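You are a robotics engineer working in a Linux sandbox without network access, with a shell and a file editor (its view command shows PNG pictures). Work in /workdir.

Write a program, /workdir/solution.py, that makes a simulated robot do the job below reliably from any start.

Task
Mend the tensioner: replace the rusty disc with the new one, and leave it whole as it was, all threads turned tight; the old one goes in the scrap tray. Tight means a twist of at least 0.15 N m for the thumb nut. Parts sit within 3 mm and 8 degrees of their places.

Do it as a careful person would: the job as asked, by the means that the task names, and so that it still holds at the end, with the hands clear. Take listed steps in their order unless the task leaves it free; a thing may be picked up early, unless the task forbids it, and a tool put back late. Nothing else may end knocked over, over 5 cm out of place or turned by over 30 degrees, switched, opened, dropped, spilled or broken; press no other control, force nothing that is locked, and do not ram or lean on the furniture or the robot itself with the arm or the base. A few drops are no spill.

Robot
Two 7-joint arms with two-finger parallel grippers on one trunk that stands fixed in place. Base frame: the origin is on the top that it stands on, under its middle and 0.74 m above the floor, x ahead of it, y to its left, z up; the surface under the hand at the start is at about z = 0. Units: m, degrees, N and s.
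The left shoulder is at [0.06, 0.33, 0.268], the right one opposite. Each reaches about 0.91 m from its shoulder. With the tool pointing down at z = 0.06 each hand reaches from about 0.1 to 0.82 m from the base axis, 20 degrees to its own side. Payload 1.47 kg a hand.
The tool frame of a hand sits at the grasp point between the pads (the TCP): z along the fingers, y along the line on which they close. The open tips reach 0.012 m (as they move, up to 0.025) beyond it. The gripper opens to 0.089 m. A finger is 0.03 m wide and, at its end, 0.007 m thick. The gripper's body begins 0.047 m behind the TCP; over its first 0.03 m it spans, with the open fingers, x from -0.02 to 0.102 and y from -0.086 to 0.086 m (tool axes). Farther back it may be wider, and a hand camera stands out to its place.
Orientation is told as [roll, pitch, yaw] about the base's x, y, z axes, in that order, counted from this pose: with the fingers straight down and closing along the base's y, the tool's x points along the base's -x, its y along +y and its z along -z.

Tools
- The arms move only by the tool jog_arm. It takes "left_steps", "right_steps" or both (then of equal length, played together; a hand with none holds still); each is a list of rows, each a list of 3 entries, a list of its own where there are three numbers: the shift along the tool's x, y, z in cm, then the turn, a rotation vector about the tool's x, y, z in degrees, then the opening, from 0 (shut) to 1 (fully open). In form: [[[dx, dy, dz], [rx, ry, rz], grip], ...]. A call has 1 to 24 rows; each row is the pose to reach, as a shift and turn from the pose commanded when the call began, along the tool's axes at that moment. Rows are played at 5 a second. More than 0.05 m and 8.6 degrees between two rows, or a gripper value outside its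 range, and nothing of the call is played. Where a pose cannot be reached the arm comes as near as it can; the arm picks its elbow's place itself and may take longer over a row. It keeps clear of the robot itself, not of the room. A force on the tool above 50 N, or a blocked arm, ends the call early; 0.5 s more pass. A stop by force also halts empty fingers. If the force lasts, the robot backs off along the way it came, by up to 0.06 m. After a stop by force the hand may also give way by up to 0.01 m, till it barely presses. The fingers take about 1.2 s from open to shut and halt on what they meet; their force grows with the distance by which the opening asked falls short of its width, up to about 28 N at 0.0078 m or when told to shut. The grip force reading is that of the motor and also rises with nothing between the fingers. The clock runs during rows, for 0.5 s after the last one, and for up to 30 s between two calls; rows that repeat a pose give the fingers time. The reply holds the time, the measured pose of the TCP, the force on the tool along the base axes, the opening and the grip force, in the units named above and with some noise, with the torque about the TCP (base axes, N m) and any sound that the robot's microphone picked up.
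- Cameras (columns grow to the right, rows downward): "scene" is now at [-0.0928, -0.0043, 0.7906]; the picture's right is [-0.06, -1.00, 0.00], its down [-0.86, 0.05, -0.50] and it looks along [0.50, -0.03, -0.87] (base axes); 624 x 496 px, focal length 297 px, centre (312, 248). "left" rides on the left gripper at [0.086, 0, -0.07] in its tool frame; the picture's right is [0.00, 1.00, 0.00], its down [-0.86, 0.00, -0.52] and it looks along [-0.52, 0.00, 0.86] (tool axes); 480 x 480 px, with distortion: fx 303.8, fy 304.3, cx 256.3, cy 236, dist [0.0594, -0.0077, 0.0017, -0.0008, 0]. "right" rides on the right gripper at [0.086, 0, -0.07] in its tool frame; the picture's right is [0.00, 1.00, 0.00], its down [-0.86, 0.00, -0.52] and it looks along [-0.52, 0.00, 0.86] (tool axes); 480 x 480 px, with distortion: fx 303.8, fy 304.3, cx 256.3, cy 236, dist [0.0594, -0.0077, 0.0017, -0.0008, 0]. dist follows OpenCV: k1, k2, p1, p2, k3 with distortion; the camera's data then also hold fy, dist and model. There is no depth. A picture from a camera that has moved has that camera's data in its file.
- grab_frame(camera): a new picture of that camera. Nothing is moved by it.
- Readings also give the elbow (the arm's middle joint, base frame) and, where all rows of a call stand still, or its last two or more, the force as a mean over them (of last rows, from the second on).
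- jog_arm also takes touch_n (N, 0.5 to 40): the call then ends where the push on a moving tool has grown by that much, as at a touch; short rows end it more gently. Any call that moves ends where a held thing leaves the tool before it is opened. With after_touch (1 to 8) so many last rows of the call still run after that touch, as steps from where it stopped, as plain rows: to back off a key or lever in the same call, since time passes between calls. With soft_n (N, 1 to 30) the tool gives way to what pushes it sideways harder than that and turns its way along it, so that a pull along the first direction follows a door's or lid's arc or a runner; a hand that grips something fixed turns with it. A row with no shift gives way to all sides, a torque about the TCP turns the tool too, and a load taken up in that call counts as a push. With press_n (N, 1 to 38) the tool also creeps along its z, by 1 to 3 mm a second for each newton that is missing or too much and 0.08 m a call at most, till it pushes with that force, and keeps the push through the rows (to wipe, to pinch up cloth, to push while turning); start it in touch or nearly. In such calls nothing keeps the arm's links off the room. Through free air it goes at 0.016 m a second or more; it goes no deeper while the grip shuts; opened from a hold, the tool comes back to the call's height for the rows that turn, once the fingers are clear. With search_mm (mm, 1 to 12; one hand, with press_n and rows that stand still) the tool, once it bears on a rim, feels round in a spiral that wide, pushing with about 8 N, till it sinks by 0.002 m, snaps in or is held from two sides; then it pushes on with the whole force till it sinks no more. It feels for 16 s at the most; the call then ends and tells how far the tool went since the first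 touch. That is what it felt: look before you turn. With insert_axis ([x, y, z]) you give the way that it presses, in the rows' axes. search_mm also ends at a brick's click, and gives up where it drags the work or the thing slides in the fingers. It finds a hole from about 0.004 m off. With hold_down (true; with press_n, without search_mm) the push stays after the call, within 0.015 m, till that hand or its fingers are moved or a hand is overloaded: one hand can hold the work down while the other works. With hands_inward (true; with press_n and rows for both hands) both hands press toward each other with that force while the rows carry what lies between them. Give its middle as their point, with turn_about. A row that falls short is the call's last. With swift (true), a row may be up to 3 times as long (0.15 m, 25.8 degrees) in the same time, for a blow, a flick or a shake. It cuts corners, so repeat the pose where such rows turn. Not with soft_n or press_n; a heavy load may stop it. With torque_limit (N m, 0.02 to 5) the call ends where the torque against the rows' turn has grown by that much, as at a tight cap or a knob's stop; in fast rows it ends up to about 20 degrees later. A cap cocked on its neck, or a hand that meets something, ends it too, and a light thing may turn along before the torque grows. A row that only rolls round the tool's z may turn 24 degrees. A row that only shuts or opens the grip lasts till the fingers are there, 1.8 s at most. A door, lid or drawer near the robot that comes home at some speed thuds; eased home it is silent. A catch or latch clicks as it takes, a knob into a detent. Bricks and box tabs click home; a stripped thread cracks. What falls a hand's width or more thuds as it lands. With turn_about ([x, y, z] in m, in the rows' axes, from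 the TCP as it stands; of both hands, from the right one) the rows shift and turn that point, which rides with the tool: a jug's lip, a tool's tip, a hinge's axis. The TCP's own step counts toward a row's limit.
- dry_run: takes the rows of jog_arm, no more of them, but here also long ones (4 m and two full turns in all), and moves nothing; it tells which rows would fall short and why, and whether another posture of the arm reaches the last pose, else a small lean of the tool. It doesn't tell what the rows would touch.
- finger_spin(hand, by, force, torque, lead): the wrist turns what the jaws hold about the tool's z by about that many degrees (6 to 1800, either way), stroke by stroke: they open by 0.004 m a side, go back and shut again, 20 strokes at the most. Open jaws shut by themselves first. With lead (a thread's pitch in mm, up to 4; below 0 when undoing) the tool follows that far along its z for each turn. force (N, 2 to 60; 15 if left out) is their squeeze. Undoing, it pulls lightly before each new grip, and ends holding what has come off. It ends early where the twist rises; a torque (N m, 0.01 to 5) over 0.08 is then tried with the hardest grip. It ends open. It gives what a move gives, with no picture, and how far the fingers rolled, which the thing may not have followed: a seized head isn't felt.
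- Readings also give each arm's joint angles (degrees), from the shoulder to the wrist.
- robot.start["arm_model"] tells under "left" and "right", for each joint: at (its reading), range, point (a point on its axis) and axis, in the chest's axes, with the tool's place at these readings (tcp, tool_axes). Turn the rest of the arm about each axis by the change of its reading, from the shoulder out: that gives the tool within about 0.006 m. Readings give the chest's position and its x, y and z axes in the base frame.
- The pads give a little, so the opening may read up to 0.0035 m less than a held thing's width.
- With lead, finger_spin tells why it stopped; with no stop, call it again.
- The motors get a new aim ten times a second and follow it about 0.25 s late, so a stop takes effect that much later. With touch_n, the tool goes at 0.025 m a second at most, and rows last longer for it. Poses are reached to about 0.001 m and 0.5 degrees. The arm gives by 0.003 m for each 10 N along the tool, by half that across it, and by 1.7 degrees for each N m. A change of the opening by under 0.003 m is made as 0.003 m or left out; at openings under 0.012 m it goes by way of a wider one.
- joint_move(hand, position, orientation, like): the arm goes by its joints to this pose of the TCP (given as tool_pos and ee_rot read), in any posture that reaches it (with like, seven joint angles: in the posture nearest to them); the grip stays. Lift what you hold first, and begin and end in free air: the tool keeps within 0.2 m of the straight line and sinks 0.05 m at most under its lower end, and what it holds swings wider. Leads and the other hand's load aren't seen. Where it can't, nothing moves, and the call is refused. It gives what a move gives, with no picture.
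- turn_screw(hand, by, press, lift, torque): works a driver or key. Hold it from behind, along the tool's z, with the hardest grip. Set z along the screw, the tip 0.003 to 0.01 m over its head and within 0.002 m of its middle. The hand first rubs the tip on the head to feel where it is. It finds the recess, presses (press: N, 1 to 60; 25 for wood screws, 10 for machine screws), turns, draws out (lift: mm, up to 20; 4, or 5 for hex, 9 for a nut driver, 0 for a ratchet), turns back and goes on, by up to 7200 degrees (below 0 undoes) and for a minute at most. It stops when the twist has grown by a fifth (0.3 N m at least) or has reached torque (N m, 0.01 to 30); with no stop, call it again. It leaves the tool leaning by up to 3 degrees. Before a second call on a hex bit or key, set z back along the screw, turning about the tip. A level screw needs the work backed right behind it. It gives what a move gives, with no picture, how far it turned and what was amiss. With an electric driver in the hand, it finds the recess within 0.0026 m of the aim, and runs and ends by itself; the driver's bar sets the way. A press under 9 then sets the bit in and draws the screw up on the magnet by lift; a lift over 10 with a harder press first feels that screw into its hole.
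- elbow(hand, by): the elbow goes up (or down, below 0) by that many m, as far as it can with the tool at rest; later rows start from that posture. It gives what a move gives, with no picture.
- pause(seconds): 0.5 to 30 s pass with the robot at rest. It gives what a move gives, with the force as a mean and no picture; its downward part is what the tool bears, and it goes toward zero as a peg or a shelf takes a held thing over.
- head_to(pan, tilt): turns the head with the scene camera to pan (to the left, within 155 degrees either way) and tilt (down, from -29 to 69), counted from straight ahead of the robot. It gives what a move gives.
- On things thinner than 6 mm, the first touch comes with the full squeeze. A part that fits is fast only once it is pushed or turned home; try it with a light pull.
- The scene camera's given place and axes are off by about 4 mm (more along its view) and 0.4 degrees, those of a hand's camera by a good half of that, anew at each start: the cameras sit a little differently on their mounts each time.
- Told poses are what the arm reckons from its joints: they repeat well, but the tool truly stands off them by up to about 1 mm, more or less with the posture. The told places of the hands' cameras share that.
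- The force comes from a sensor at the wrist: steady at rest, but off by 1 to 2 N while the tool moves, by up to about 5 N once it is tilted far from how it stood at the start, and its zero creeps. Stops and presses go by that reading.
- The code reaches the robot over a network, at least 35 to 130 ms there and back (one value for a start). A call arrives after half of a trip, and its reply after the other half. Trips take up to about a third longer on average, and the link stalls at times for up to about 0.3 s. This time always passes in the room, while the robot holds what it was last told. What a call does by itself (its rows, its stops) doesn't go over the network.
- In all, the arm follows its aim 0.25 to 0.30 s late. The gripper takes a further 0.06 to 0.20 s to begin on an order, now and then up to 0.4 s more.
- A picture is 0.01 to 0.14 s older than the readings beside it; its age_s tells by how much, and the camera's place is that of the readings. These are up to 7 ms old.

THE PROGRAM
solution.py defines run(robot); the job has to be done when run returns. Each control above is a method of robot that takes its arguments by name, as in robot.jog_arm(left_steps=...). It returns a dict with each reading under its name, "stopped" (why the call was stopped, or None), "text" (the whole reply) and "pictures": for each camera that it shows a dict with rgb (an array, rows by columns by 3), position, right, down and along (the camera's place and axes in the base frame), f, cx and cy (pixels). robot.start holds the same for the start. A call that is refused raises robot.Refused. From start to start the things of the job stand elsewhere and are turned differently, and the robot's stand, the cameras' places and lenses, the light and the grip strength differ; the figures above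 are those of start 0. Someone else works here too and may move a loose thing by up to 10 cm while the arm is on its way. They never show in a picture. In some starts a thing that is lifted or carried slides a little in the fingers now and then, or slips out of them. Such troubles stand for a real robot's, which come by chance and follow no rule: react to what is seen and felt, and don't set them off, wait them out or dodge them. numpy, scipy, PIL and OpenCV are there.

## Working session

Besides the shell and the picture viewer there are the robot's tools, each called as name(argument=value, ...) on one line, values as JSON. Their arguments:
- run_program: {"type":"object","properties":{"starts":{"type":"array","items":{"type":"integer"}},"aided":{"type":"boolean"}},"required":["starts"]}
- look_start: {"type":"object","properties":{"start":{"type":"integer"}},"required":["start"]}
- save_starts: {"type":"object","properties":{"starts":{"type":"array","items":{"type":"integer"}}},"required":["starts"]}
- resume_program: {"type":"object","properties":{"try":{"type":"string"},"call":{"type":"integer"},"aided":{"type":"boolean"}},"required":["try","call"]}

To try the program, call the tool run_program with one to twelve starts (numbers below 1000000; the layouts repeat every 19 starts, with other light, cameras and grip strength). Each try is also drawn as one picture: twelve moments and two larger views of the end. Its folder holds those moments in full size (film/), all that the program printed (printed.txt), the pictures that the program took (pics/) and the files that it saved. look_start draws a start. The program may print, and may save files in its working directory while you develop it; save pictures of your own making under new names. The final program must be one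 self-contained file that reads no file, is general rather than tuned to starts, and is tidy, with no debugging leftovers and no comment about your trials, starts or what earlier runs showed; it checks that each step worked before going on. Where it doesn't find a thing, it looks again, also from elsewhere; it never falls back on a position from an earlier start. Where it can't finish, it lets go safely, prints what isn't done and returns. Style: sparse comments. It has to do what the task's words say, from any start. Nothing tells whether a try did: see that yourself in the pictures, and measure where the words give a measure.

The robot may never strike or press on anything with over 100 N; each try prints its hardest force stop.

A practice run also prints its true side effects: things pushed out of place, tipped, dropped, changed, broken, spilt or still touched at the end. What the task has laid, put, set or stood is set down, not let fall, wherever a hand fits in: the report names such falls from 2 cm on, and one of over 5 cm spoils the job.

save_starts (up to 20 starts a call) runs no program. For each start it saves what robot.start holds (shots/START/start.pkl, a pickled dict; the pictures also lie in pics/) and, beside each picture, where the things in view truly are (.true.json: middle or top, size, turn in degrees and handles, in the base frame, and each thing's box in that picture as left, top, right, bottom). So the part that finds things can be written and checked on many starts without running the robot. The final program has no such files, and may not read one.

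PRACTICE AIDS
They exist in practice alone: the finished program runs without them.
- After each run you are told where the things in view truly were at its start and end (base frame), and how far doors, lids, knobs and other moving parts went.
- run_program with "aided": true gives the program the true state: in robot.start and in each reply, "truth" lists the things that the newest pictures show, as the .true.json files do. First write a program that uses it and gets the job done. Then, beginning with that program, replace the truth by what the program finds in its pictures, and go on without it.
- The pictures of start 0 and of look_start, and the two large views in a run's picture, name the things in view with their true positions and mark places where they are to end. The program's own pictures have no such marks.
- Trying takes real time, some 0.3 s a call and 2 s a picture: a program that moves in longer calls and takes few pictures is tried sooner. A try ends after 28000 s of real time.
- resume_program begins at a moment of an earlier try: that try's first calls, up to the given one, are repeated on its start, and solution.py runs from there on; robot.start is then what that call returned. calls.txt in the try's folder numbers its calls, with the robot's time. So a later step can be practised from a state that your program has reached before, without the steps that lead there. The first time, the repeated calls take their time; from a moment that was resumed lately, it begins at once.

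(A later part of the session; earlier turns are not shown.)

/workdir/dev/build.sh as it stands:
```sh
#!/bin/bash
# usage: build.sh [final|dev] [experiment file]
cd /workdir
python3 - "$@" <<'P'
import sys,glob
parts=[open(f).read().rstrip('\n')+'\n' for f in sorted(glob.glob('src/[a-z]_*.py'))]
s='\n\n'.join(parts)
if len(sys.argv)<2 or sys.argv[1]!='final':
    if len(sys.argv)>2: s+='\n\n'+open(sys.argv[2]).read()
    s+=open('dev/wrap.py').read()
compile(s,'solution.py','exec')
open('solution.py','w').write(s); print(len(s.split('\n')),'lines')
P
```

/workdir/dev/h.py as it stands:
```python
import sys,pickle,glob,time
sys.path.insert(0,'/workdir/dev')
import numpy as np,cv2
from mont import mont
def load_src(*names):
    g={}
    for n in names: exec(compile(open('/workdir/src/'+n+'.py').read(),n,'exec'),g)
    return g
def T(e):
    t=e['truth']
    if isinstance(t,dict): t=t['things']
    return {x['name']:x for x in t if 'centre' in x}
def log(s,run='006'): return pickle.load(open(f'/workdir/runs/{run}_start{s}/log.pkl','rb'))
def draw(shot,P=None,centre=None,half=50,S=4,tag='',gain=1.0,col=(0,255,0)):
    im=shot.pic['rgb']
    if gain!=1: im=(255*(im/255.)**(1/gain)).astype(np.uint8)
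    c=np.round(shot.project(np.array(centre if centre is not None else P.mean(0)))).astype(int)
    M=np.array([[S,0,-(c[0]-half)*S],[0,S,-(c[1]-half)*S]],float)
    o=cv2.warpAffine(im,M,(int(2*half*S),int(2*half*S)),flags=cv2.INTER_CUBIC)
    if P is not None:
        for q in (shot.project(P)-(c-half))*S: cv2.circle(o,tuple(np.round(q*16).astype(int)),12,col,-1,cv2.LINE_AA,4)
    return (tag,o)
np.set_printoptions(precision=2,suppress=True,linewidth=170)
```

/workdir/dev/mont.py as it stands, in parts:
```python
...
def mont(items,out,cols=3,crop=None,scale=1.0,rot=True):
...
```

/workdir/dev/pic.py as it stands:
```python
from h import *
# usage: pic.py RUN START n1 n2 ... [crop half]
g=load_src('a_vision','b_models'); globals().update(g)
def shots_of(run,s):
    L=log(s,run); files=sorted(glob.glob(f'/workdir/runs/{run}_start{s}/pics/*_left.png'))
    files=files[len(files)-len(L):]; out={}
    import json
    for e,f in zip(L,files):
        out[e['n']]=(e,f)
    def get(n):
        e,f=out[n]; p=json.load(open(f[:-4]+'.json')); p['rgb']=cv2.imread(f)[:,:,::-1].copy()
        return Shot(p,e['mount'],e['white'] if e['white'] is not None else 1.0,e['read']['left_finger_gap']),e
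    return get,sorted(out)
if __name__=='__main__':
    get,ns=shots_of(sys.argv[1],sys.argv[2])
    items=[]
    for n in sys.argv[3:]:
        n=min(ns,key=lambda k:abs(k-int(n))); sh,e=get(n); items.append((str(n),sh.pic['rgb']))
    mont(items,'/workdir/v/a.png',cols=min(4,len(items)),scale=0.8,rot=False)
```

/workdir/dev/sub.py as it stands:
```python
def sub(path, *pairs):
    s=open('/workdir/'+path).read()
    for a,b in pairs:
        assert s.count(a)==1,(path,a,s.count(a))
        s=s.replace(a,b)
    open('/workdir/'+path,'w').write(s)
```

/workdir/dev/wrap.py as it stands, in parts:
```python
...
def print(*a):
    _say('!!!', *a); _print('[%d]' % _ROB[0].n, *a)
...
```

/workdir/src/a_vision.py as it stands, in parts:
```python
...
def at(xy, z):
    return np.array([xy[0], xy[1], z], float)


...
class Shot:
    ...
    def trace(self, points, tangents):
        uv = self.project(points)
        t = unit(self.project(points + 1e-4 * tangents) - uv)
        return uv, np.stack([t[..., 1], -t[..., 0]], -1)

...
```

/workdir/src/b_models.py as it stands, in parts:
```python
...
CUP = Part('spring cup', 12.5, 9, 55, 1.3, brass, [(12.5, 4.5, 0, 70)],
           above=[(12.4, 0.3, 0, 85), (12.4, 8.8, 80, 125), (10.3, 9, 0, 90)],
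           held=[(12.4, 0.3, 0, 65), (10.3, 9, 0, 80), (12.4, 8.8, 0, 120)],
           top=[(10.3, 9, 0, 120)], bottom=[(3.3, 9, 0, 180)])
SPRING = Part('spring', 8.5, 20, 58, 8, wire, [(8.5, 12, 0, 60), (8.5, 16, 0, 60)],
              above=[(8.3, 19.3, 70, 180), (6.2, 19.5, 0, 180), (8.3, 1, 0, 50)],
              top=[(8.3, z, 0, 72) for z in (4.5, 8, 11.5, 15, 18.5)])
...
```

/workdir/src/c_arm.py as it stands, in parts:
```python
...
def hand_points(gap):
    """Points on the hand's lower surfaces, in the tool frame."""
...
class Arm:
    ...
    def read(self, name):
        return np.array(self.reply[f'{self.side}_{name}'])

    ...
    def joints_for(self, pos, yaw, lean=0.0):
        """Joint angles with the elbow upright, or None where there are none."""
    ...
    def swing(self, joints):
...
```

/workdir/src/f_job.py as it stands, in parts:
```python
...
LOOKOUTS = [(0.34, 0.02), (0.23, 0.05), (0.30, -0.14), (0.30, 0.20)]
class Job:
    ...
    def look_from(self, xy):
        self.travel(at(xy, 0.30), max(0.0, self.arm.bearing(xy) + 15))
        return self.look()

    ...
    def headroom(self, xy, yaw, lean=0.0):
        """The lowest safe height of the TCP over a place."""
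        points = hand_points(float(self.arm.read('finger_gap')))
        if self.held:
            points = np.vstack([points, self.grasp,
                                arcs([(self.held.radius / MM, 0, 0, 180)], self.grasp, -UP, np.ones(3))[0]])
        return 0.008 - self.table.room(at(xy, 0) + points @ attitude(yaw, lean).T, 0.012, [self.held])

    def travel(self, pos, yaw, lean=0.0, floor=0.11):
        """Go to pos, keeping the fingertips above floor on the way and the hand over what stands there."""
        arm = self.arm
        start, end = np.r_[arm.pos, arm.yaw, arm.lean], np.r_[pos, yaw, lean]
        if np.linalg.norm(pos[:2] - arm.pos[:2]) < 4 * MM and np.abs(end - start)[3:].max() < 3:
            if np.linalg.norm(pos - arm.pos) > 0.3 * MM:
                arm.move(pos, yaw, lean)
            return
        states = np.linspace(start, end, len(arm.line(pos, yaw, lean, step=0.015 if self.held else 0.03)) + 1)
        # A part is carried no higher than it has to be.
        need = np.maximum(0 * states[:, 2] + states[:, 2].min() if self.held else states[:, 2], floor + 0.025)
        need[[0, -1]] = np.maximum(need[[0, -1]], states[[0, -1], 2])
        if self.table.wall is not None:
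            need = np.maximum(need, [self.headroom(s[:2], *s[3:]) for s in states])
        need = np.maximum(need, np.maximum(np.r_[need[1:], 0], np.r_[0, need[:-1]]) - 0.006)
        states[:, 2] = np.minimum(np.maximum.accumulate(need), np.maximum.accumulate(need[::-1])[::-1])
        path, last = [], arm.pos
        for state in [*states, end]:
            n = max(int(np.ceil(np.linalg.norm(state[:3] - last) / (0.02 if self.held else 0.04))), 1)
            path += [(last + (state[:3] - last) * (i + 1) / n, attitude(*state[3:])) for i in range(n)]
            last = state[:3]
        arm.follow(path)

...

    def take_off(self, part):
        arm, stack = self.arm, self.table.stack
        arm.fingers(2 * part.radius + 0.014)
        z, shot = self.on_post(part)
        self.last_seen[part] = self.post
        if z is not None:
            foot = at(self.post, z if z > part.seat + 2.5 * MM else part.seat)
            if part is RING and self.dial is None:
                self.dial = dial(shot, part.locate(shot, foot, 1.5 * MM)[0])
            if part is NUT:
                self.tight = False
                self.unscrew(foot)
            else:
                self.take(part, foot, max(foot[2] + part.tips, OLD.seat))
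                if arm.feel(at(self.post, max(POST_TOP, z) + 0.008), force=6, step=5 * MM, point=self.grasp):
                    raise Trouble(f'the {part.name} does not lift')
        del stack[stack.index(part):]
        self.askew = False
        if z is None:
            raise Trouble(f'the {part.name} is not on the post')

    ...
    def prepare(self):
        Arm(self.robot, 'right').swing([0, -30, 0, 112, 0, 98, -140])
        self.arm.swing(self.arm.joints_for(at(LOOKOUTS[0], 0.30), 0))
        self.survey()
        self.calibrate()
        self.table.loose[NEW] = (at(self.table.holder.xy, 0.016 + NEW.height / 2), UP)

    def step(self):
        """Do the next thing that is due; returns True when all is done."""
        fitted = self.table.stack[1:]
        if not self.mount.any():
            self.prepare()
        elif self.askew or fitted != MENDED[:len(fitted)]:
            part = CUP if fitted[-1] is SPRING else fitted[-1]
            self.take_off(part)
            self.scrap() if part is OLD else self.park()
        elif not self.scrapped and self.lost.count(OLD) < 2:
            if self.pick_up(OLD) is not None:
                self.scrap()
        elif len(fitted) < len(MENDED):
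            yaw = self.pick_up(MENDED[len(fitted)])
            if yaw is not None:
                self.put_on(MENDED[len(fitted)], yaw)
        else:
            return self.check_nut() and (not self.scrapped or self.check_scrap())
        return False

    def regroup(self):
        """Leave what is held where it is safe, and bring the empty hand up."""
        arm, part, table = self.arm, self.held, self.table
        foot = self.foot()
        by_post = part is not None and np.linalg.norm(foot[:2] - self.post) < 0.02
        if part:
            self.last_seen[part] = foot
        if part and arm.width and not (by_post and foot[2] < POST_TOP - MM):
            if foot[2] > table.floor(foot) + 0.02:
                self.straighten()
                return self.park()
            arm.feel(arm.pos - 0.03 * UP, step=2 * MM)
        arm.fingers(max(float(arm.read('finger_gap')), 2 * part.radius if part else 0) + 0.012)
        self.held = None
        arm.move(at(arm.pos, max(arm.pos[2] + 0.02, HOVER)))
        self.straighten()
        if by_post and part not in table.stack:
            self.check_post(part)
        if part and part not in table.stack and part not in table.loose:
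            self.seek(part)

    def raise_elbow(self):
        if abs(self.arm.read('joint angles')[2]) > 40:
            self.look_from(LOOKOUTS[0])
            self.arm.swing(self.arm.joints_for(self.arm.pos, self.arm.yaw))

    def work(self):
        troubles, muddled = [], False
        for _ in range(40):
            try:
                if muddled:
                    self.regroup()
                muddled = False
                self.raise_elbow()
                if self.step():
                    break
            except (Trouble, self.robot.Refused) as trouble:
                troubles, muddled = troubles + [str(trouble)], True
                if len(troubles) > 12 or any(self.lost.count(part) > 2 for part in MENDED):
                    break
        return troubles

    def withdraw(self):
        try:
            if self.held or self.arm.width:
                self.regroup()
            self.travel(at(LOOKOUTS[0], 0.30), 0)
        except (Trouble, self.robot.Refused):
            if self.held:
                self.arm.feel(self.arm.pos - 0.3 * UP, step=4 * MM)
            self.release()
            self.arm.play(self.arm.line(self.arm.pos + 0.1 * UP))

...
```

run_program(starts=[3,4,5,6], aided=true)

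```text
start 3: the program ran to its end; ended at 6 s after 5 calls; force stops 1, the hardest at 60 N; side effects: none; picture: runs/017_start3/film.png
truly, at the start (base frame, m): tensioner block middle [0.328, 0.053, 0.048], turned -122.0 degrees; new disc middle [0.368, -0.12, 0.019], turned -80.0 degrees; spring cup middle [0.328, 0.053, 0.059], turned -122.0 degrees; number ring middle [0.328, 0.053, 0.082], turned -122.0 degrees; thumb nut middle [0.328, 0.053, 0.093], turned -122.0 degrees; rusty disc middle [0.328, 0.053, 0.053], turned -122.0 degrees; scrap tray top [0.248, -0.083, 0.004], turned -90.0 degrees; parts board middle [0.308, 0.207, 0.013], turned 0.0 degrees; tensioner leaflet middle [0.566, -0.018, 0.133], turned -87.0 degrees; spare disc holder middle [0.368, -0.12, 0.013], turned -80.0 degrees; short frame clamp middle [0.388, 0.362, 0.007], turned -102.0 degrees; scrap tray middle [0.248, -0.083, 0.009], turned -90.0 degrees; long frame clamp middle [0.248, 0.362, 0.007], turned -2.0 degrees; patchwork strip middle [0.403, 0.537, 0.027], turned -90.0 degrees
truly, at the end (base frame, m): tensioner block middle [0.328, 0.053, 0.048], turned -122.0 degrees; new disc middle [0.368, -0.12, 0.019], turned -80.0 degrees; spring cup middle [0.328, 0.053, 0.059], turned -122.0 degrees; number ring middle [0.328, 0.053, 0.082], turned -122.0 degrees; thumb nut middle [0.328, 0.053, 0.093], turned -122.0 degrees; rusty disc middle [0.328, 0.053, 0.053], turned -122.0 degrees; scrap tray top [0.248, -0.083, 0.004], turned -90.0 degrees; tensioner leaflet middle [0.566, -0.018, 0.133], turned -87.0 degrees; spare disc holder middle [0.368, -0.12, 0.013], turned -80.0 degrees; scrap tray middle [0.248, -0.083, 0.009], turned -90.0 degrees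; parts board middle [0.308, 0.207, 0.013], turned 0.0 degrees; short frame clamp middle [0.388, 0.362, 0.007], turned -102.0 degrees; long frame clamp middle [0.248, 0.362, 0.007], turned -2.0 degrees
[1] T: Trouble stopped in row 9 (right hand): the force on the tool passed its limit at 60 N (the readings are from after the stop) (hand on the other arm); the commanded pose is now the measured one
[3] T: Trouble the arm fell short
line 947, in headroom
    return 0.008 - self.table.room(at(xy, 0) + points @ attitude(yaw, lean).T, 0.012, [self.held])
                   ~~~~~~~~~~~~~~~^^^^^^^^^^^^^^^^^^^^^^^^^^^^^^^^^^^^^^^^^^^^^^^^^^^^^^^^^^^^^^^^
  File "solution.py", line 669, in room
    return (points[..., 2] - self.height(points, *how)).min(-1)
                             ~~~~~~~~~~~^^^^^^^^^^^^^^
  File "solution.py", line 653, in height
    other = self.lookup(self.clear, points) < margin + MM
            ~~~~~~~~~~~^^^^^^^^^^^^^^^^^^^^
  File "solution.py", line 622, in lookup
    return sample(image, (np.asarray(points)[..., :2] - self.cells[0, :2]) / self.CELL)
  File "solution.py", line 29, in sample
    out = cv2.remap(image, flat, None, cv2.INTER_LINEAR)
cv2.error: OpenCV(4.12.0) /io/opencv/modules/imgproc/src/imgwarp.cpp:694: error: (-215:Assertion failed) !ssize.empty() in function 'remapBilinear'


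END 5.9 False tight False scrapped False

start 4: the program ran to its end; ended at 117 s after 69 calls; force stops 0; side effects: none; picture: runs/017_start4/film.png
truly, at the start (base frame, m): tensioner block middle [0.344, 0.1, 0.048], turned -120.0 degrees; new disc middle [0.404, -0.091, 0.019], turned -56.0 degrees; number ring middle [0.344, 0.1, 0.082], turned -120.0 degrees; thumb nut middle [0.344, 0.1, 0.093], turned -120.0 degrees; scrap tray top [0.298, -0.033, 0.004], turned -90.0 degrees; spare disc holder middle [0.404, -0.091, 0.013], turned -56.0 degrees; short frame clamp middle [0.438, 0.412, 0.007], turned -102.0 degrees; parts board middle [0.358, 0.257, 0.013], turned 0.0 degrees; tensioner leaflet middle [0.622, 0.14, 0.133], turned -90.0 degrees; long frame clamp middle [0.298, 0.412, 0.007], turned -2.0 degrees; scrap tray middle [0.298, -0.033, 0.009], turned -90.0 degrees; patchwork strip middle [0.453, 0.587, 0.027], turned -90.0 degrees; border frame middle [0.313, 0.587, 0.018], turned -90.0 degrees
truly, at the end (base frame, m): tensioner block middle [0.344, 0.1, 0.048], turned -120.0 degrees; new disc middle [0.404, -0.091, 0.019], turned -56.0 degrees; spring cup middle [0.344, 0.1, 0.06], turned -120.0 degrees; number ring middle [0.344, 0.1, 0.083], turned -120.0 degrees; thumb nut middle [0.274, 0.148, 0.006], turned -4.0 degrees; rusty disc middle [0.344, 0.1, 0.053], turned -120.0 degrees; scrap tray top [0.298, -0.033, 0.004], turned -90.0 degrees; parts board middle [0.358, 0.257, 0.013], turned 0.0 degrees; scrap tray middle [0.298, -0.033, 0.009], turned -90.0 degrees; long frame clamp middle [0.298, 0.412, 0.007], turned -2.0 degrees; spare disc holder middle [0.404, -0.091, 0.013], turned -56.0 degrees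; short frame clamp middle [0.438, 0.412, 0.007], turned -102.0 degrees; tensioner leaflet middle [0.622, 0.14, 0.133], turned -90.0 degrees
[64] DROP thumb nut  [-68.4  48.9  77.2]
[67] T: Trouble the part slipped from the fingers
Traceback (most recent call last):
  File "solution.py", line 1499, in run
    (globals().get('experiment') or _run)(_ROB[0])
    ~~~~~~~~~~~~~~~~~~~~~~~~~~~~~~~~~~~~~^^^^^^^^^
  File "solution.py", line 1418, in experiment
    _run(robot)
    ~~~~^^^^^^^
  File "solution.py", line 1388, in run
    troubles = job.work()
  File "solution.py", line 1357, in work
    self.regroup()
    ~~~~~~~~~~~~^^
  File "solution.py", line 1345, in regroup
    self.seek(part)
    ~~~~~~~~~^^^^^^
  File "solution.py", line 913, in seek
    near = table.loose.pop(part)[0] if part in table.loose else self.last_seen.get(part, self.last_seen[CUP])
                                                                                         ~~~~~~~~~~~~~~^^^^^
KeyError: <<run_path>.Part object at 0x7fac2da929e0>

END 116.8 False tight False scrapped False

start 5: the program ran to its end; ended at 144 s after 85 calls; force stops 0; side effects: none; picture: runs/017_start5/film.png
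truly, at the start (base frame, m): tensioner block middle [0.313, 0.057, 0.048], turned -93.0 degrees; new disc middle [0.358, -0.127, 0.019], turned -84.0 degrees; spring cup middle [0.313, 0.057, 0.059], turned -93.0 degrees; number ring middle [0.313, 0.057, 0.082], turned -93.0 degrees; thumb nut middle [0.313, 0.057, 0.093], turned -93.0 degrees; rusty disc middle [0.313, 0.057, 0.053], turned -93.0 degrees; scrap tray top [0.248, -0.083, 0.004], turned -90.0 degrees; tensioner leaflet middle [0.55, 0.059, 0.133], turned -91.0 degrees; spare disc holder middle [0.358, -0.127, 0.013], turned -84.0 degrees; parts board middle [0.308, 0.207, 0.013], turned 0.0 degrees; scrap tray middle [0.248, -0.083, 0.009], turned -90.0 degrees; short frame clamp middle [0.388, 0.362, 0.007], turned -102.0 degrees; long frame clamp middle [0.248, 0.362, 0.007], turned -2.0 degrees; patchwork strip middle [0.403, 0.537, 0.027], turned -90.0 degrees
truly, at the end (base frame, m): tensioner block middle [0.313, 0.057, 0.048], turned -93.0 degrees; new disc middle [0.358, -0.127, 0.019], turned -84.0 degrees; spring cup middle [0.313, 0.057, 0.06], turned -93.0 degrees; tension spring middle [0.313, 0.057, 0.068], turned -93.0 degrees; number ring middle [0.216, 0.044, 0.005], turned -113.0 degrees; thumb nut middle [0.227, 0.078, 0.006], turned -64.0 degrees; rusty disc middle [0.313, 0.057, 0.053], turned -93.0 degrees; scrap tray top [0.248, -0.083, 0.004], turned -90.0 degrees; scrap tray middle [0.248, -0.083, 0.009], turned -90.0 degrees; parts board middle [0.308, 0.207, 0.013], turned 0.0 degrees; spare disc holder middle [0.358, -0.127, 0.013], turned -84.0 degrees; tensioner leaflet middle [0.55, 0.059, 0.133], turned -91.0 degrees; long frame clamp middle [0.248, 0.362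, 0.007], turned -2.0 degrees; short frame clamp middle [0.388, 0.362, 0.007], turned -102.0 degrees
[80] DROP number ring  [-23.6  -8.3 129.3]
[83] T: Trouble the part slipped from the fingers
Traceback (most recent call last):
  File "solution.py", line 1499, in run
    (globals().get('experiment') or _run)(_ROB[0])
    ~~~~~~~~~~~~~~~~~~~~~~~~~~~~~~~~~~~~~^^^^^^^^^
  File "solution.py", line 1418, in experiment
    _run(robot)
    ~~~~^^^^^^^
  File "solution.py", line 1388, in run
    troubles = job.work()
  File "solution.py", line 1357, in work
    self.regroup()
    ~~~~~~~~~~~~^^
  File "solution.py", line 1345, in regroup
    self.seek(part)
    ~~~~~~~~~^^^^^^
  File "solution.py", line 913, in seek
    near = table.loose.pop(part)[0] if part in table.loose else self.last_seen.get(part, self.last_seen[CUP])
                                                                                         ~~~~~~~~~~~~~~^^^^^
KeyError: <<run_path>.Part object at 0x7ff4ff83e9e0>

END 144.3 False tight False scrapped False

start 6: the program ran to its end; ended at 128 s after 75 calls; force stops 0; side effects: none; picture: runs/017_start6/film.png
truly, at the start (base frame, m): tensioner block middle [0.303, 0.065, 0.048], turned -112.0 degrees; new disc middle [0.365, -0.103, 0.019], turned -127.0 degrees; spring cup middle [0.303, 0.065, 0.059], turned -112.0 degrees; number ring middle [0.303, 0.065, 0.082], turned -112.0 degrees; thumb nut middle [0.303, 0.065, 0.093], turned -112.0 degrees; rusty disc middle [0.303, 0.065, 0.053], turned -112.0 degrees; scrap tray top [0.248, -0.083, 0.004], turned -90.0 degrees; tensioner leaflet middle [0.569, -0.027, 0.133], turned -92.0 degrees; spare disc holder middle [0.365, -0.103, 0.013], turned -127.0 degrees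; scrap tray middle [0.248, -0.083, 0.009], turned -90.0 degrees; parts board middle [0.308, 0.207, 0.013], turned 0.0 degrees; short frame clamp middle [0.388, 0.362, 0.007], turned -102.0 degrees; long frame clamp middle [0.248, 0.362, 0.007], turned -2.0 degrees; patchwork strip middle [0.403, 0.537, 0.027], turned -90.0 degrees
truly, at the end (base frame, m): tensioner block middle [0.303, 0.065, 0.048], turned -112.0 degrees; new disc middle [0.365, -0.103, 0.019], turned -127.0 degrees; spring cup middle [0.303, 0.065, 0.06], turned -112.0 degrees; number ring middle [0.303, 0.065, 0.083], turned -112.0 degrees; thumb nut middle [0.247, 0.084, 0.006], turned -131.0 degrees; rusty disc middle [0.303, 0.065, 0.053], turned -112.0 degrees; scrap tray top [0.248, -0.083, 0.004], turned -90.0 degrees; parts board middle [0.308, 0.207, 0.013], turned 0.0 degrees; scrap tray middle [0.248, -0.083, 0.009], turned -90.0 degrees; spare disc holder middle [0.365, -0.103, 0.013], turned -127.0 degrees; long frame clamp middle [0.248, 0.362, 0.007], turned -2.0 degrees; short frame clamp middle [0.388, 0.362, 0.007], turned -102.0 degrees; tensioner leaflet middle [0.569, -0.027, 0.133], turned -92.0 degrees
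[70] DROP thumb nut  [-57.5  24.4 113.9]
[73] T: Trouble the part slipped from the fingers
Traceback (most recent call last):
  File "solution.py", line 1499, in run
    (globals().get('experiment') or _run)(_ROB[0])
    ~~~~~~~~~~~~~~~~~~~~~~~~~~~~~~~~~~~~~^^^^^^^^^
  File "solution.py", line 1418, in experiment
    _run(robot)
    ~~~~^^^^^^^
  File "solution.py", line 1388, in run
    troubles = job.work()
  File "solution.py", line 1357, in work
    self.regroup()
    ~~~~~~~~~~~~^^
  File "solution.py", line 1345, in regroup
    self.seek(part)
    ~~~~~~~~~^^^^^^
  File "solution.py", line 913, in seek
    near = table.loose.pop(part)[0] if part in table.loose else self.last_seen.get(part, self.last_seen[CUP])
                                                                                         ~~~~~~~~~~~~~~^^^^^
KeyError: <<run_path>.Part object at 0x7f5f6c4069e0>

END 128.1 False tight False scrapped False
```

```bash
cd /workdir; head -4 runs/017_start3/trace.txt | cut -c1-330; python3 - <<'E'
import pickle,glob,numpy as np
np.set_printoptions(precision=2,suppress=True,linewidth=200)
for f in sorted(glob.glob('/workdir/shots/*/start.pkl'),key=lambda f:int(f.split('/')[-2])):
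    S=pickle.load(open(f,'rb'))
    print(f.split('/')[-2],np.array(S['left_tool_pos']),S['left_ee_rot'][2],np.array(S['right_tool_pos']),S['right_ee_rot'][2],np.round(S['left_joint angles']).astype(int),np.round(S['right_joint angles']).astype(int))
E
```

```text
  1   2.4 nfollow<travel<look_from [359.7  53.4 288.1] [-2.6, 3.2, 6.9] F [1.2, 3.2, -1.1] T 0.18 g 0.0888 q3 -36 q7 -124 stopped in row 9 (right hand): the force on the tool passed its limit at 60 N (the readings are from after the stop) (hand on the other arm); =meas
!!! T: Trouble stopped in row 9 (right hand): the force on the tool passed its limit at 60 N (the readings are from after the stop) (hand on the other arm); the commanded pose is now the measured one
  2   3.2 fingers<regroup<experiment [360.2  53.8 287.8] [-1.4, 2.7, 6.1] F [2.1, 3.4, -2.2] T 0.21 g 0.0884 q3 -36 q7 -125  e[ 0.5  0.4 -0.3]
  3   4.2 nfollow<regroup<experiment [359.6  56.8 302.7] [2.3, 2.8, 6.7] F [2.8, 7.4, -9.6] T 0.34 g 0.0864 q3 -35 q7 -124  e[-0.1  3.4 -5.4]
0 [0.42 0.2  0.25] 0.0 [ 0.37 -0.13  0.34] 0.0 [  38  -19  -16  132   -6   67 -155] [  60  -24  -22  119   -9   83 -139]
1 [0.46 0.27 0.26] 0.0 [ 0.38 -0.11  0.3 ] 0.0 [  94  -45  -65  123  -41   83 -137] [  40  -19   -5  123   -2   75 -144]
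2 [0.46 0.24 0.28] 0.1 [ 0.38 -0.1   0.29] 0.0 [  76  -25  -53  122  -21   75 -149] [  48  -18  -11  124   -3   74 -142]
3 [0.43 0.18 0.26] 0.0 [ 0.38 -0.08  0.3 ] 0.0 [  77  -24  -48  127  -18   70 -142] [  45  -14   -7  119   -2   75 -141]
4 [0.42 0.33 0.28] 0.0 [ 0.51 -0.1   0.25] 0.0 [  75  -48  -54  128  -37   86 -145] [   5    7   22  106   -3   67 -151]
5 [0.42 0.2  0.29] 0.1 [ 0.38 -0.1   0.3 ] 0.0 [  38  -20  -16  125   -6   74 -155] [  49  -16  -11  121   -3   75 -141]
6 [0.38 0.26 0.36] 0.1 [ 0.44 -0.15  0.28] 0.1 [  78  -46  -42  121  -29   96 -137] [  83  -20  -51  120  -16   74 -141]
7 [0.4  0.36 0.3 ] 0.1 [ 0.46 -0.03  0.32] 0.1 [  71  -54  -49  128  -38   93 -146] [  24    4   13   96   -1   80 -143]
8 [0.4  0.24 0.29] 0.0 [ 0.44 -0.14  0.26] 0.0 [  36  -27  -17  131   -8   75 -157] [  53  -10  -24  122   -4   67 -150]
9 [0.42 0.2  0.3 ] 0.1 [ 0.36 -0.16  0.33] 0.1 [  39  -19  -16  124   -5   75 -155] [  60  -30  -23  126  -11   83 -139]
10 [0.38 0.26 0.29] 0.0 [ 0.45 -0.12  0.25] 0.0 [  35  -30  -18  134   -9   75 -158] [  36   -7   -8  120   -1   67 -151]
11 [0.41 0.22 0.31] -0.1 [ 0.39 -0.07  0.32] 0.0 [  83  -38  -49  124  -28   84 -136] [  37  -12    2  115    0   77 -142]
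12 [0.39 0.36 0.29] 0.0 [ 0.38 -0.08  0.34] 0.0 [-47 -36  32 134  19  78 156] [  44  -13   -5  112   -1   81 -141]
13 [0.38 0.36 0.29] 0.0 [0.51 0.02 0.27] 0.0 [-41 -35  28 134  16  78 159] [  24   18   16   87   -5   75 -139]
14 [0.4  0.24 0.31] 0.2 [ 0.45 -0.11  0.25] 0.0 [  81  -44  -47  126  -30   88 -135] [  30   -5    0  118    0   67 -150]
15 [0.45 0.45 0.26] 0.1 [ 0.39 -0.03  0.31] 0.0 [-53 -16  33 126   9  68 156] [  37   -6    5  111    0   75 -138]
16 [0.43 0.18 0.3 ] 0.0 [ 0.38 -0.1   0.32] 0.0 [  39  -16  -15  121   -4   75 -154] [  50  -17  -12  120   -4   77 -141]
17 [0.41 0.27 0.28] 0.0 [ 0.36 -0.14  0.31] 0.0 [  32  -26  -19  132   -8   73 -163] [  53  -25  -17  126   -7   78 -141]
18 [0.45 0.44 0.25] 0.1 [ 0.46 -0.02  0.26] 0.1 [-40 -14  22 126   6  67 160] [  21    7   18  103   -2   70 -140]
```

View /workdir/runs/017_start3/film.png

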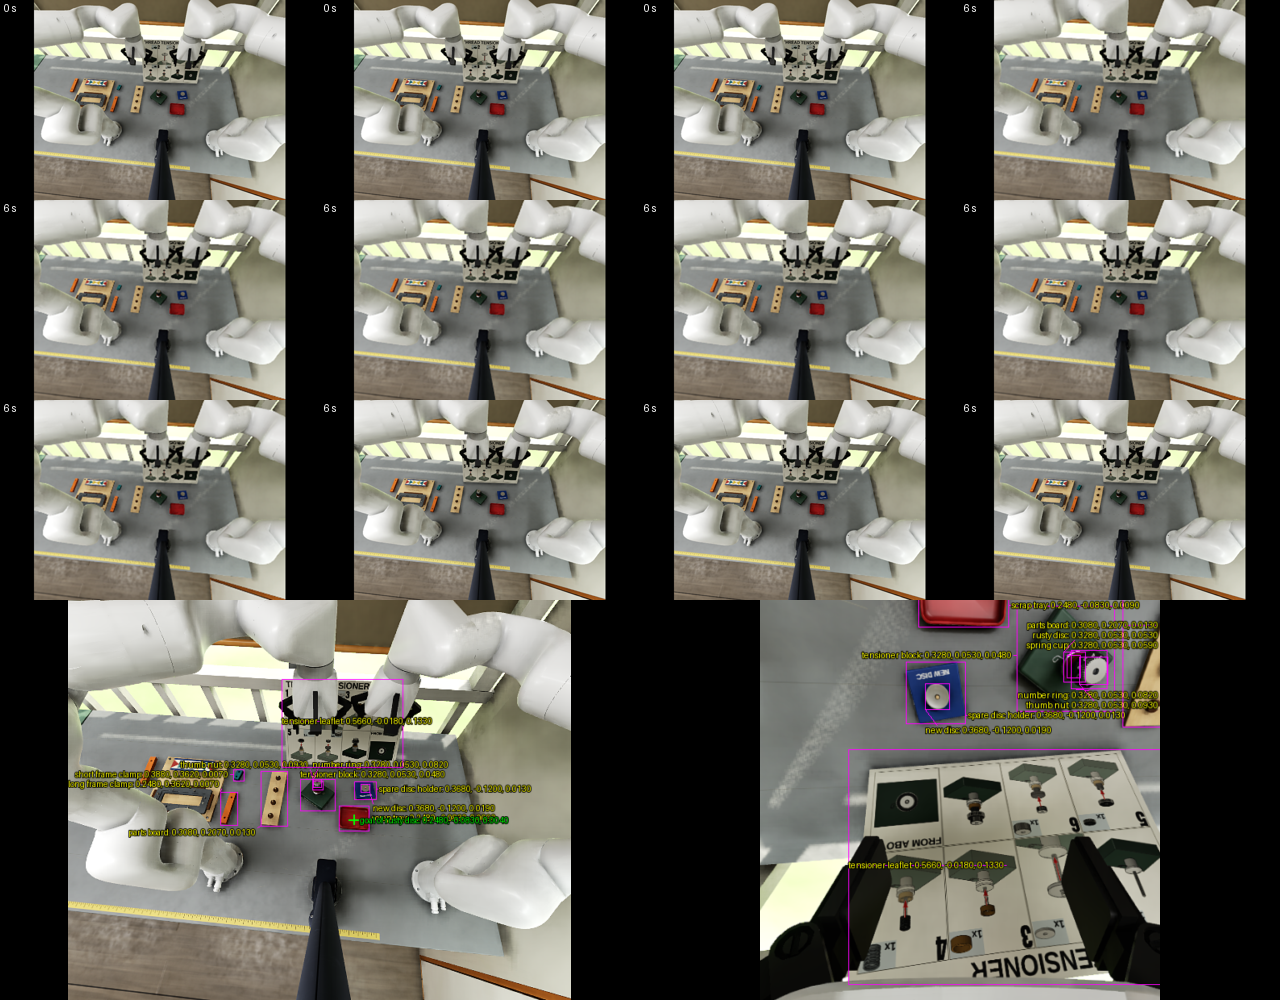

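```bash
cd /workdir && python3 - <<'E'
import sys; sys.path.insert(0,'/workdir/dev')
from sub import sub
sub('src/f_job.py',
("""        near = table.loose.pop(part)[0] if part in table.loose else self.last_seen.get(part, self.last_seen[CUP])
""","""        near = table.loose.pop(part)[0] if part in table.loose else self.last_seen.get(part, self.post)
"""),
("""        if part:
            self.last_seen[part] = foot
""","""        if part:
            self.last_seen[part] = foot
        if part is CUP:
            self.last_seen[SPRING] = foot
"""),
("""        points = hand_points(float(self.arm.read('finger_gap')))
        if self.held:""","""        if self.table.wall is None:
            return 0.25
        points = hand_points(float(self.arm.read('finger_gap')))
        if self.held:"""),
("""        if self.table.wall is not None:
            need = np.maximum(need, [self.headroom(s[:2], *s[3:]) for s in states])
""","""        need = np.maximum(need, [self.headroom(s[:2], *s[3:]) for s in states])
"""),
("""                self.raise_elbow()
                if self.step():""","""                if self.step():"""),
("""            self.prepare()
        elif self.askew""","""            self.prepare()
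        elif abs(self.arm.read('joint angles')[2]) > 40:
            self.look_from(LOOKOUTS[0])
            self.arm.swing(self.arm.joints_for(self.arm.pos, self.arm.yaw))
        elif self.askew"""),
("""
    def raise_elbow(self):
        if abs(self.arm.read('joint angles')[2]) > 40:
            self.look_from(LOOKOUTS[0])
            self.arm.swing(self.arm.joints_for(self.arm.pos, self.arm.yaw))
""",""),
("""            self.travel(at(LOOKOUTS[0], 0.30), 0)
        except""","""            if self.overview:
                self.travel(at(LOOKOUTS[0], 0.30), 0)
        except"""))
E
dev/build.sh dev dev/x_slip.py
```

```text
1507 lines
```

run_program(starts=[3,4,5,6], aided=true)

```text
start 3: the program ran to its end; ended at 1207 s after 716 calls; force stops 0; side effects: none; picture: runs/018_start3/film.png
truly, at the start (base frame, m): tensioner block middle [0.328, 0.053, 0.048], turned -122.0 degrees; new disc middle [0.368, -0.12, 0.019], turned -80.0 degrees; spring cup middle [0.328, 0.053, 0.059], turned -122.0 degrees; number ring middle [0.328, 0.053, 0.082], turned -122.0 degrees; thumb nut middle [0.328, 0.053, 0.093], turned -122.0 degrees; rusty disc middle [0.328, 0.053, 0.053], turned -122.0 degrees; scrap tray top [0.248, -0.083, 0.004], turned -90.0 degrees; parts board middle [0.308, 0.207, 0.013], turned 0.0 degrees; tensioner leaflet middle [0.566, -0.018, 0.133], turned -87.0 degrees; spare disc holder middle [0.368, -0.12, 0.013], turned -80.0 degrees; short frame clamp middle [0.388, 0.362, 0.007], turned -102.0 degrees; scrap tray middle [0.248, -0.083, 0.009], turned -90.0 degrees; long frame clamp middle [0.248, 0.362, 0.007], turned -2.0 degrees; patchwork strip middle [0.403, 0.537, 0.027], turned -90.0 degrees
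truly, at the end (base frame, m): tensioner block middle [0.328, 0.053, 0.048], turned -122.0 degrees; new disc middle [0.328, 0.053, 0.053], turned -88.0 degrees; spring cup middle [0.328, 0.052, 0.06], turned -88.0 degrees; tension spring middle [0.328, 0.053, 0.068], turned -89.0 degrees; number ring middle [0.328, 0.052, 0.083], turned -119.0 degrees; thumb nut middle [0.007, 0.144, 0.011], turned -80.0 degrees; rusty disc middle [0.247, -0.085, 0.007], turned -108.0 degrees; scrap tray top [0.248, -0.083, 0.004], turned -90.0 degrees; tensioner leaflet middle [0.566, -0.018, 0.133], turned -87.0 degrees; scrap tray middle [0.248, -0.083, 0.009], turned -90.0 degrees; spare disc holder middle [0.368, -0.12, 0.013], turned -80.0 degrees; parts board middle [0.308, 0.207, 0.013], turned 0.0 degrees
[67] DROP thumb nut  [-11.    3.7 130.9]
[70] T: Trouble the part slipped from the fingers
[161] T: Trouble the thumb nut is not to be found
[174] DROP number ring  [-19.7  12.9 129.3]
[177] T: Trouble the part slipped from the fingers
[200] DROP spring cup  [  0.7   0.2 130.3]
[203] T: Trouble the part slipped from the fingers
[311] T: Trouble the fingers met something beside the number ring
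[356] T: Trouble the fingers met something beside the number ring
[404] T: Trouble the fingers met something beside the number ring
[434] T: Trouble the fingers met something beside the number ring
[465] T: Trouble the fingers met something beside the number ring
[624] T: Trouble the thumb nut is not to be found
[713] T: Trouble the thumb nut is not to be found
[716] Not done: the thumb nut is not fitted; the thumb nut has not been tightened. Last trouble: the thumb nut is not to be found.
END 1207.3 False tight False scrapped True

start 4: the program ran to its end; ended at 780 s after 414 calls; force stops 0; side effects: none; picture: runs/018_start4/film.png
truly, at the start (base frame, m): tensioner block middle [0.344, 0.1, 0.048], turned -120.0 degrees; new disc middle [0.404, -0.091, 0.019], turned -56.0 degrees; number ring middle [0.344, 0.1, 0.082], turned -120.0 degrees; thumb nut middle [0.344, 0.1, 0.093], turned -120.0 degrees; scrap tray top [0.298, -0.033, 0.004], turned -90.0 degrees; spare disc holder middle [0.404, -0.091, 0.013], turned -56.0 degrees; short frame clamp middle [0.438, 0.412, 0.007], turned -102.0 degrees; parts board middle [0.358, 0.257, 0.013], turned 0.0 degrees; tensioner leaflet middle [0.622, 0.14, 0.133], turned -90.0 degrees; long frame clamp middle [0.298, 0.412, 0.007], turned -2.0 degrees; scrap tray middle [0.298, -0.033, 0.009], turned -90.0 degrees; patchwork strip middle [0.453, 0.587, 0.027], turned -90.0 degrees; border frame middle [0.313, 0.587, 0.018], turned -90.0 degrees
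truly, at the end (base frame, m): tensioner block middle [0.344, 0.1, 0.048], turned -121.0 degrees; new disc middle [0.344, 0.1, 0.052], turned -86.0 degrees; spring cup middle [0.343, 0.1, 0.059], turned 155.0 degrees; tension spring middle [0.345, 0.1, 0.068], turned 79.0 degrees; number ring middle [0.344, 0.1, 0.082], turned -120.0 degrees; thumb nut middle [0.344, 0.1, 0.093], turned -106.0 degrees; rusty disc middle [0.298, -0.032, 0.007], turned -120.0 degrees; scrap tray top [0.298, -0.033, 0.004], turned -90.0 degrees; scrap tray middle [0.298, -0.033, 0.009], turned -90.0 degrees; spare disc holder middle [0.403, -0.093, 0.013], turned -55.0 degrees; tensioner leaflet middle [0.622, 0.14, 0.133], turned -90.0 degrees; parts board middle [0.358, 0.257, 0.013], turned 0.0 degrees
[61] DROP thumb nut  [-80.8  24.3  77.4]
[64] T: Trouble the part slipped from the fingers
[136] DROP new disc  [  48.3 -153.    60. ]
[139] T: Trouble the part slipped from the fingers
[181] DROP spring cup  [ 21.3  -6.5 130.4]
[184] T: Trouble the part slipped from the fingers
END 780.3 True tight True scrapped True

start 5: the program ran to its end; ended at 637 s after 373 calls; force stops 0; side effects: none; picture: runs/018_start5/film.png
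truly, at the start (base frame, m): tensioner block middle [0.313, 0.057, 0.048], turned -93.0 degrees; new disc middle [0.358, -0.127, 0.019], turned -84.0 degrees; spring cup middle [0.313, 0.057, 0.059], turned -93.0 degrees; number ring middle [0.313, 0.057, 0.082], turned -93.0 degrees; thumb nut middle [0.313, 0.057, 0.093], turned -93.0 degrees; rusty disc middle [0.313, 0.057, 0.053], turned -93.0 degrees; scrap tray top [0.248, -0.083, 0.004], turned -90.0 degrees; tensioner leaflet middle [0.55, 0.059, 0.133], turned -91.0 degrees; spare disc holder middle [0.358, -0.127, 0.013], turned -84.0 degrees; parts board middle [0.308, 0.207, 0.013], turned 0.0 degrees; scrap tray middle [0.248, -0.083, 0.009], turned -90.0 degrees; short frame clamp middle [0.388, 0.362, 0.007], turned -102.0 degrees; long frame clamp middle [0.248, 0.362, 0.007], turned -2.0 degrees; patchwork strip middle [0.403, 0.537, 0.027], turned -90.0 degrees
truly, at the end (base frame, m): tensioner block middle [0.313, 0.057, 0.048], turned -93.0 degrees; new disc middle [0.313, 0.057, 0.052], turned -84.0 degrees; spring cup middle [0.314, 0.057, 0.059], turned -92.0 degrees; tension spring middle [0.315, 0.057, 0.068], turned -103.0 degrees; number ring middle [0.313, 0.057, 0.082], turned -122.0 degrees; thumb nut middle [0.313, 0.057, 0.093], turned 177.0 degrees; rusty disc middle [0.248, -0.083, 0.007], turned -112.0 degrees; scrap tray top [0.248, -0.083, 0.004], turned -90.0 degrees; tensioner leaflet middle [0.55, 0.059, 0.133], turned -91.0 degrees; scrap tray middle [0.248, -0.083, 0.009], turned -90.0 degrees; spare disc holder middle [0.358, -0.127, 0.013], turned -84.0 degrees; parts board middle [0.308, 0.207, 0.013], turned 0.0 degrees
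[80] DROP number ring  [-23.6  -8.3 129.2]
[83] T: Trouble the part slipped from the fingers
END 636.6 True tight True scrapped True

start 6: the program ran to its end; ended at 818 s after 474 calls; force stops 0; side effects: none; picture: runs/018_start6/film.png
truly, at the start (base frame, m): tensioner block middle [0.303, 0.065, 0.048], turned -112.0 degrees; new disc middle [0.365, -0.103, 0.019], turned -127.0 degrees; spring cup middle [0.303, 0.065, 0.059], turned -112.0 degrees; number ring middle [0.303, 0.065, 0.082], turned -112.0 degrees; thumb nut middle [0.303, 0.065, 0.093], turned -112.0 degrees; rusty disc middle [0.303, 0.065, 0.053], turned -112.0 degrees; scrap tray top [0.248, -0.083, 0.004], turned -90.0 degrees; tensioner leaflet middle [0.569, -0.027, 0.133], turned -92.0 degrees; spare disc holder middle [0.365, -0.103, 0.013], turned -127.0 degrees; scrap tray middle [0.248, -0.083, 0.009], turned -90.0 degrees; parts board middle [0.308, 0.207, 0.013], turned 0.0 degrees; short frame clamp middle [0.388, 0.362, 0.007], turned -102.0 degrees; long frame clamp middle [0.248, 0.362, 0.007], turned -2.0 degrees; patchwork strip middle [0.403, 0.537, 0.027], turned -90.0 degrees
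truly, at the end (base frame, m): tensioner block middle [0.303, 0.065, 0.048], turned -113.0 degrees; new disc middle [0.303, 0.065, 0.052], turned -128.0 degrees; spring cup middle [0.304, 0.065, 0.059], turned -121.0 degrees; tension spring middle [0.304, 0.064, 0.068], turned -120.0 degrees; number ring middle [0.303, 0.064, 0.082], turned 68.0 degrees; thumb nut middle [0.303, 0.065, 0.093], turned 146.0 degrees; rusty disc middle [0.247, -0.083, 0.007], turned -113.0 degrees; scrap tray top [0.248, -0.083, 0.004], turned -90.0 degrees; tensioner leaflet middle [0.573, -0.027, 0.133], turned -91.0 degrees; spare disc holder middle [0.365, -0.103, 0.013], turned -127.0 degrees; scrap tray middle [0.248, -0.083, 0.009], turned -90.0 degrees; parts board middle [0.308, 0.207, 0.013], turned 0.0 degrees
[67] DROP thumb nut  [-58.8  13.2  95.3]
[70] T: Trouble the part slipped from the fingers
[96] DROP number ring  [-12.1  -2.9 129.3]
[99] T: Trouble the part slipped from the fingers
[148] DROP spring cup  [ 98.4 -40.9  76.2]
[151] T: Trouble the part slipped from the fingers
END 817.9 True tight True scrapped True
```

```bash
cd /workdir; cat > dev/tr.sh <<'E'
#!/bin/bash
f=/workdir/runs/$1_start$2/trace.txt
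if [ -n "$3" ]; then awk -v a=$3 -v b=$4 '$1+0>0{n=$1+0} n>=a&&n<=b' $f | cut -c1-200; else awk '$1+0>0{n=$1+0} /DROP|!!! T/&&!/slipped/||/= pose|= turning|= dial/||(/= close_on/&&!/lean -?0 /){print n, $0} /PIC/&&/ t([1-9][0-9])/{sub(/PIC [a-z_<]* /,""); print}' $f | sed 's/  */ /g; s/!!! //; s/ = / /' | cut -c1-130; fi
E
for s in 3 4 5 6; do dev/tr.sh 018 $s | grep -vE "pose .*\(-?0\.[0-4]|pose .*\(-" | head -34; echo; done
```

```text
67 DROP thumb nut [-11. 3.7 130.9]
 74 thumb nut [ 7 144 11] y-80 t90
161 T: Trouble the thumb nut is not to be found
174 DROP number ring [-19.7 12.9 129.3]
183 number ring [302 70 31] y-136 t180
192 pose (number ring) (0.5306, [301.5 69.4 30.4], [-0. -0. -1.])
200 DROP spring cup [ 0.7 0.2 130.3]
282 pose (number ring) (0.5172, [301.5 69.5 30.5], [-0. -0. -1.])
304 pose (number ring) (0.5657, [301.6 69.5 30.4], [-0. -0. -1.])
310 close_on number ring [305.2 63.2 53.7] yaw 300 lean 43 w 35
311 T: Trouble the fingers met something beside the number ring
350 pose (number ring) (0.5578, [301.5 69.4 30.5], [-0. -0. -1.])
355 close_on number ring [308.5 57.2 48.9] yaw 300 lean 66 w 35
356 T: Trouble the fingers met something beside the number ring
373 pose (number ring) (0.5168, [301. 69.4 30.3], [0. 0. 1.])
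395 pose (number ring) (0.5612, [301.4 69.7 30.3], [-0. -0. -1.])
403 close_on number ring [302.2 69.7 53.5] yaw 180 lean -22 w 35
404 T: Trouble the fingers met something beside the number ring
424 pose (number ring) (0.5494, [301.6 69.8 30.3], [-0. -0. -1.])
433 close_on number ring [304.4 64.8 53.8] yaw 119 lean -33 w 35
434 T: Trouble the fingers met something beside the number ring
451 pose (number ring) (0.5868, [301.5 69.5 30.3], [-0. -0. -1.])
464 close_on number ring [308.7 69.5 53.6] yaw 180 lean -43 w 35
465 T: Trouble the fingers met something beside the number ring
482 pose (number ring) (0.585, [301.7 69.7 30.4], [-0. -0. -1.])
495 close_on number ring [292.9 77.1 51.9] yaw 140 lean 55 w 35
500 turning_place (number ring) ([218. 98. 0.], [200.6 86.1 30. ], 34.27)
523 pose (number ring) (0.8029, [214.4 93.5 4.6], [0. 0. 1.])
527 dial_turn () 105
624 T: Trouble the thumb nut is not to be found
713 T: Trouble the thumb nut is not to be found

61 DROP thumb nut [-80.8 24.3 77.4]
79 pose (thumb nut) (0.7412, [263.1 124.3 6.2], [0. 0. 1.])
136 DROP new disc [ 48.3 -153. 60. ]
154 pose (new disc) (0.9287, [396.6 -35.9 3.1], [0. 0. 1.])
181 DROP spring cup [ 21.3 -6.5 130.4]
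190 spring cup [428 76 5] y-110 t0; tension spring [503 8 10] y21 t180
221 pose (spring cup) (0.8468, [428.7 76.1 4.8], [0. 0. 1.])
278 pose (spring) (0.7679, [503.6 7. 10. ], [0. 0. 1.])
285 close_on spring [488.8 7. 28.5] yaw 180 lean 10 w 17
290 turning_place (spring) ([462. 86. 0.], [454.3 73.3 28.5], 238.7)
300 tension spring [461 86 10] y79 t180
314 pose (spring) (0.7432, [461.6 85. 10. ], [0. 0. 1.])
326 tension spring [343 100 112] y79 t180
332 tension spring [345 100 68] y79 t180
335 dial_turn () 0

80 DROP number ring [-23.6 -8.3 129.2]
 89 number ring [249 49 5] y51 t180
120 pose (number ring) (0.6738, [248. 48.8 4.7], [-0. -0. -1.])
193 pose (number ring) (0.6417, [248. 48.9 4.7], [-0. -0. -1.])
199 close_on number ring [235.6 53.4 27.4] yaw 160 lean 55 w 35
205 turning_place (number ring) ([ 254. -226. 0.], [ 275. -218.7 31.6], 199.2)
221 number ring [ 254 -227 17] y109 t90
227 pose (number ring) (0.8375, [ 254.3 -227.6 17.1], [-0.9 -0.3 -0. ])
255 close_on number ring [ 247.8 -229.8 31.4] yaw 198 lean 10 w 35
262 turning_place (number ring) ([ 254. -226. 0.], [ 261.6 -227.5 27.9], 169.2)
282 pose (number ring) (0.7382, [ 252.2 -222.5 4.4], [0. 0. 1.])
286 dial_turn () 171

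67 DROP thumb nut [-58.8 13.2 95.3]
85 pose (thumb nut) (0.6688, [244.7 81.8 6.1], [0. 0. 1.])
96 DROP number ring [-12.1 -2.9 129.3]
140 pose (number ring) (0.834, [142.3 60.4 4.5], [-0. -0. -1.])
148 DROP spring cup [ 98.4 -40.9 76.2]
249 pose (spring cup) (0.5474, [402.7 21.8 4.8], [0. 0. 1.])
249 pose (spring) (0.7886, [403. 21. 16.], [0. 0. 1.])
312 pose (number ring) (0.7838, [142.3 60.3 4.3], [-0. -0. -1.])
319 close_on number ring [141.8 59.4 28.4] yaw 59 lean -22 w 35
346 turning_place (number ring) ([ 266. -236. 0.], [ 288.6 -227.8 23.6], 20.01)
387 pose (number ring) (0.6903, [ 293.1 -224.5 4. ], [0. 0. 1.])
391 dial_turn () 75
```

```bash
cd /workdir && grep -hE "= pose" runs/018_*/trace.txt | sed 's/ *= pose (\([a-z ]*\)) (\([-0-9.e]*\).*/\1 \2/' | awk '{s=$NF; $NF=""; if (s>0.25&&s<0.6) printf "%s%.2f, ", $0, s}'; echo; grep -n "leaflet" runs/018_start6/trace.txt | cut -c1-150; dev/tr.sh 018 3 311 311;  dev/tr.sh 018 3 356 356; dev/tr.sh 018 3 404 404; dev/tr.sh 018 3 434 434; dev/tr.sh 018 3 465 465; cd dev; python3 - <<'E'
from pic import *
get,ns=shots_of('018',3)
items=[draw(get(n)[0],centre=(0.31,0.065,0.035),half=75,S=2.2,gain=1.5,tag=str(n)) for n in [k for k in ns if 292<k<=304][-4:]]
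for s in (3,5,6):
    get,ns=shots_of('018',s)
    ref=[n for n in ns if 'take_off' in get(n)[1]['where'] or 'on_post' in get(n)[1]['where'] and get(n)[1]['stack'][-1]=='number ring'][0]
    pk=[n for n in ns if get(n)[1]['held']=='number ring' and 'pick_up' in get(n)[1]['where']][-1]; pk=ns[ns.index(pk)-1]
    for n in (ref,pk):
        sh,e=get(n); c=T(e)['number ring']['centre']; items.append(draw(sh,centre=c,half=55,S=3,tag='%d:%d y%d'%(s,n,T(e)['number ring']['yaw'])))
mont(items,'/workdir/v/a.png',cols=5)
E
```

```text
number ring 0.53, number ring 0.52, number ring 0.57, number ring 0.49, number ring 0.56, number ring 0.52, number ring 0.56, number ring 0.55, number ring 0.59, number ring 0.58, spring 0.26, spring 0.30, spring cup 0.49, spring cup 0.48, spring cup 0.44, spring cup 0.29, spring cup 0.44, spring cup 0.55, number ring 0.41, 
456:357 PIC examine<seek new disc [303  65  53] y-127 t0; number ring [ 293 -225    5] y-7 t0; tensioner leaflet [573 -27 133] y-91 t0
311 520.5 feel<close_on<rehandle [305.4  63.8  69. ] [0.2, 43.9, -59.7] F [0.3, 1.4, -0.4] T -0.01 g 0.0472 q3 1 q7 174 stopped in row 9: touch; =line
!!! T: Trouble the fingers met something beside the number ring
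356 596.2 feel<close_on<rehandle [308.4  57.9  77. ] [-0.2, 66.0, -60.2] F [-0.3, 0.9, -0.3] T -0.01 g 0.0476 q3 -11 q7 168 stopped in row 5: touch; =line
!!! T: Trouble the fingers met something beside the number ring
404 673.4 feel<close_on<rehandle [301.3  69.5  61.6] [0.0, -22.2, 179.9] F [-1.0, 0.4, -0.8] T 0.01 g 0.0464 q3 -62 q7 14 stopped in row 11: touch; =line
!!! T: Trouble the fingers met something beside the number ring
434 726.3 feel<close_on<rehandle [304.6  65.4  66.3] [0.1, -32.8, 120.0] F [-0.7, 0.5, -0.3] T -0.04 g 0.0468 q3 6 q7 -4 stopped in row 9: touch; =line
!!! T: Trouble the fingers met something beside the number ring
465 769.9 feel<close_on<rehandle [308.9  69.5  75.4] [0.0, -44.0, 179.8] F [-0.8, 0.3, -0.8] T 0.02 g 0.0472 q3 -7 q7 18 stopped in row 6: touch; =line
!!! T: Trouble the fingers met something beside the number ring
```

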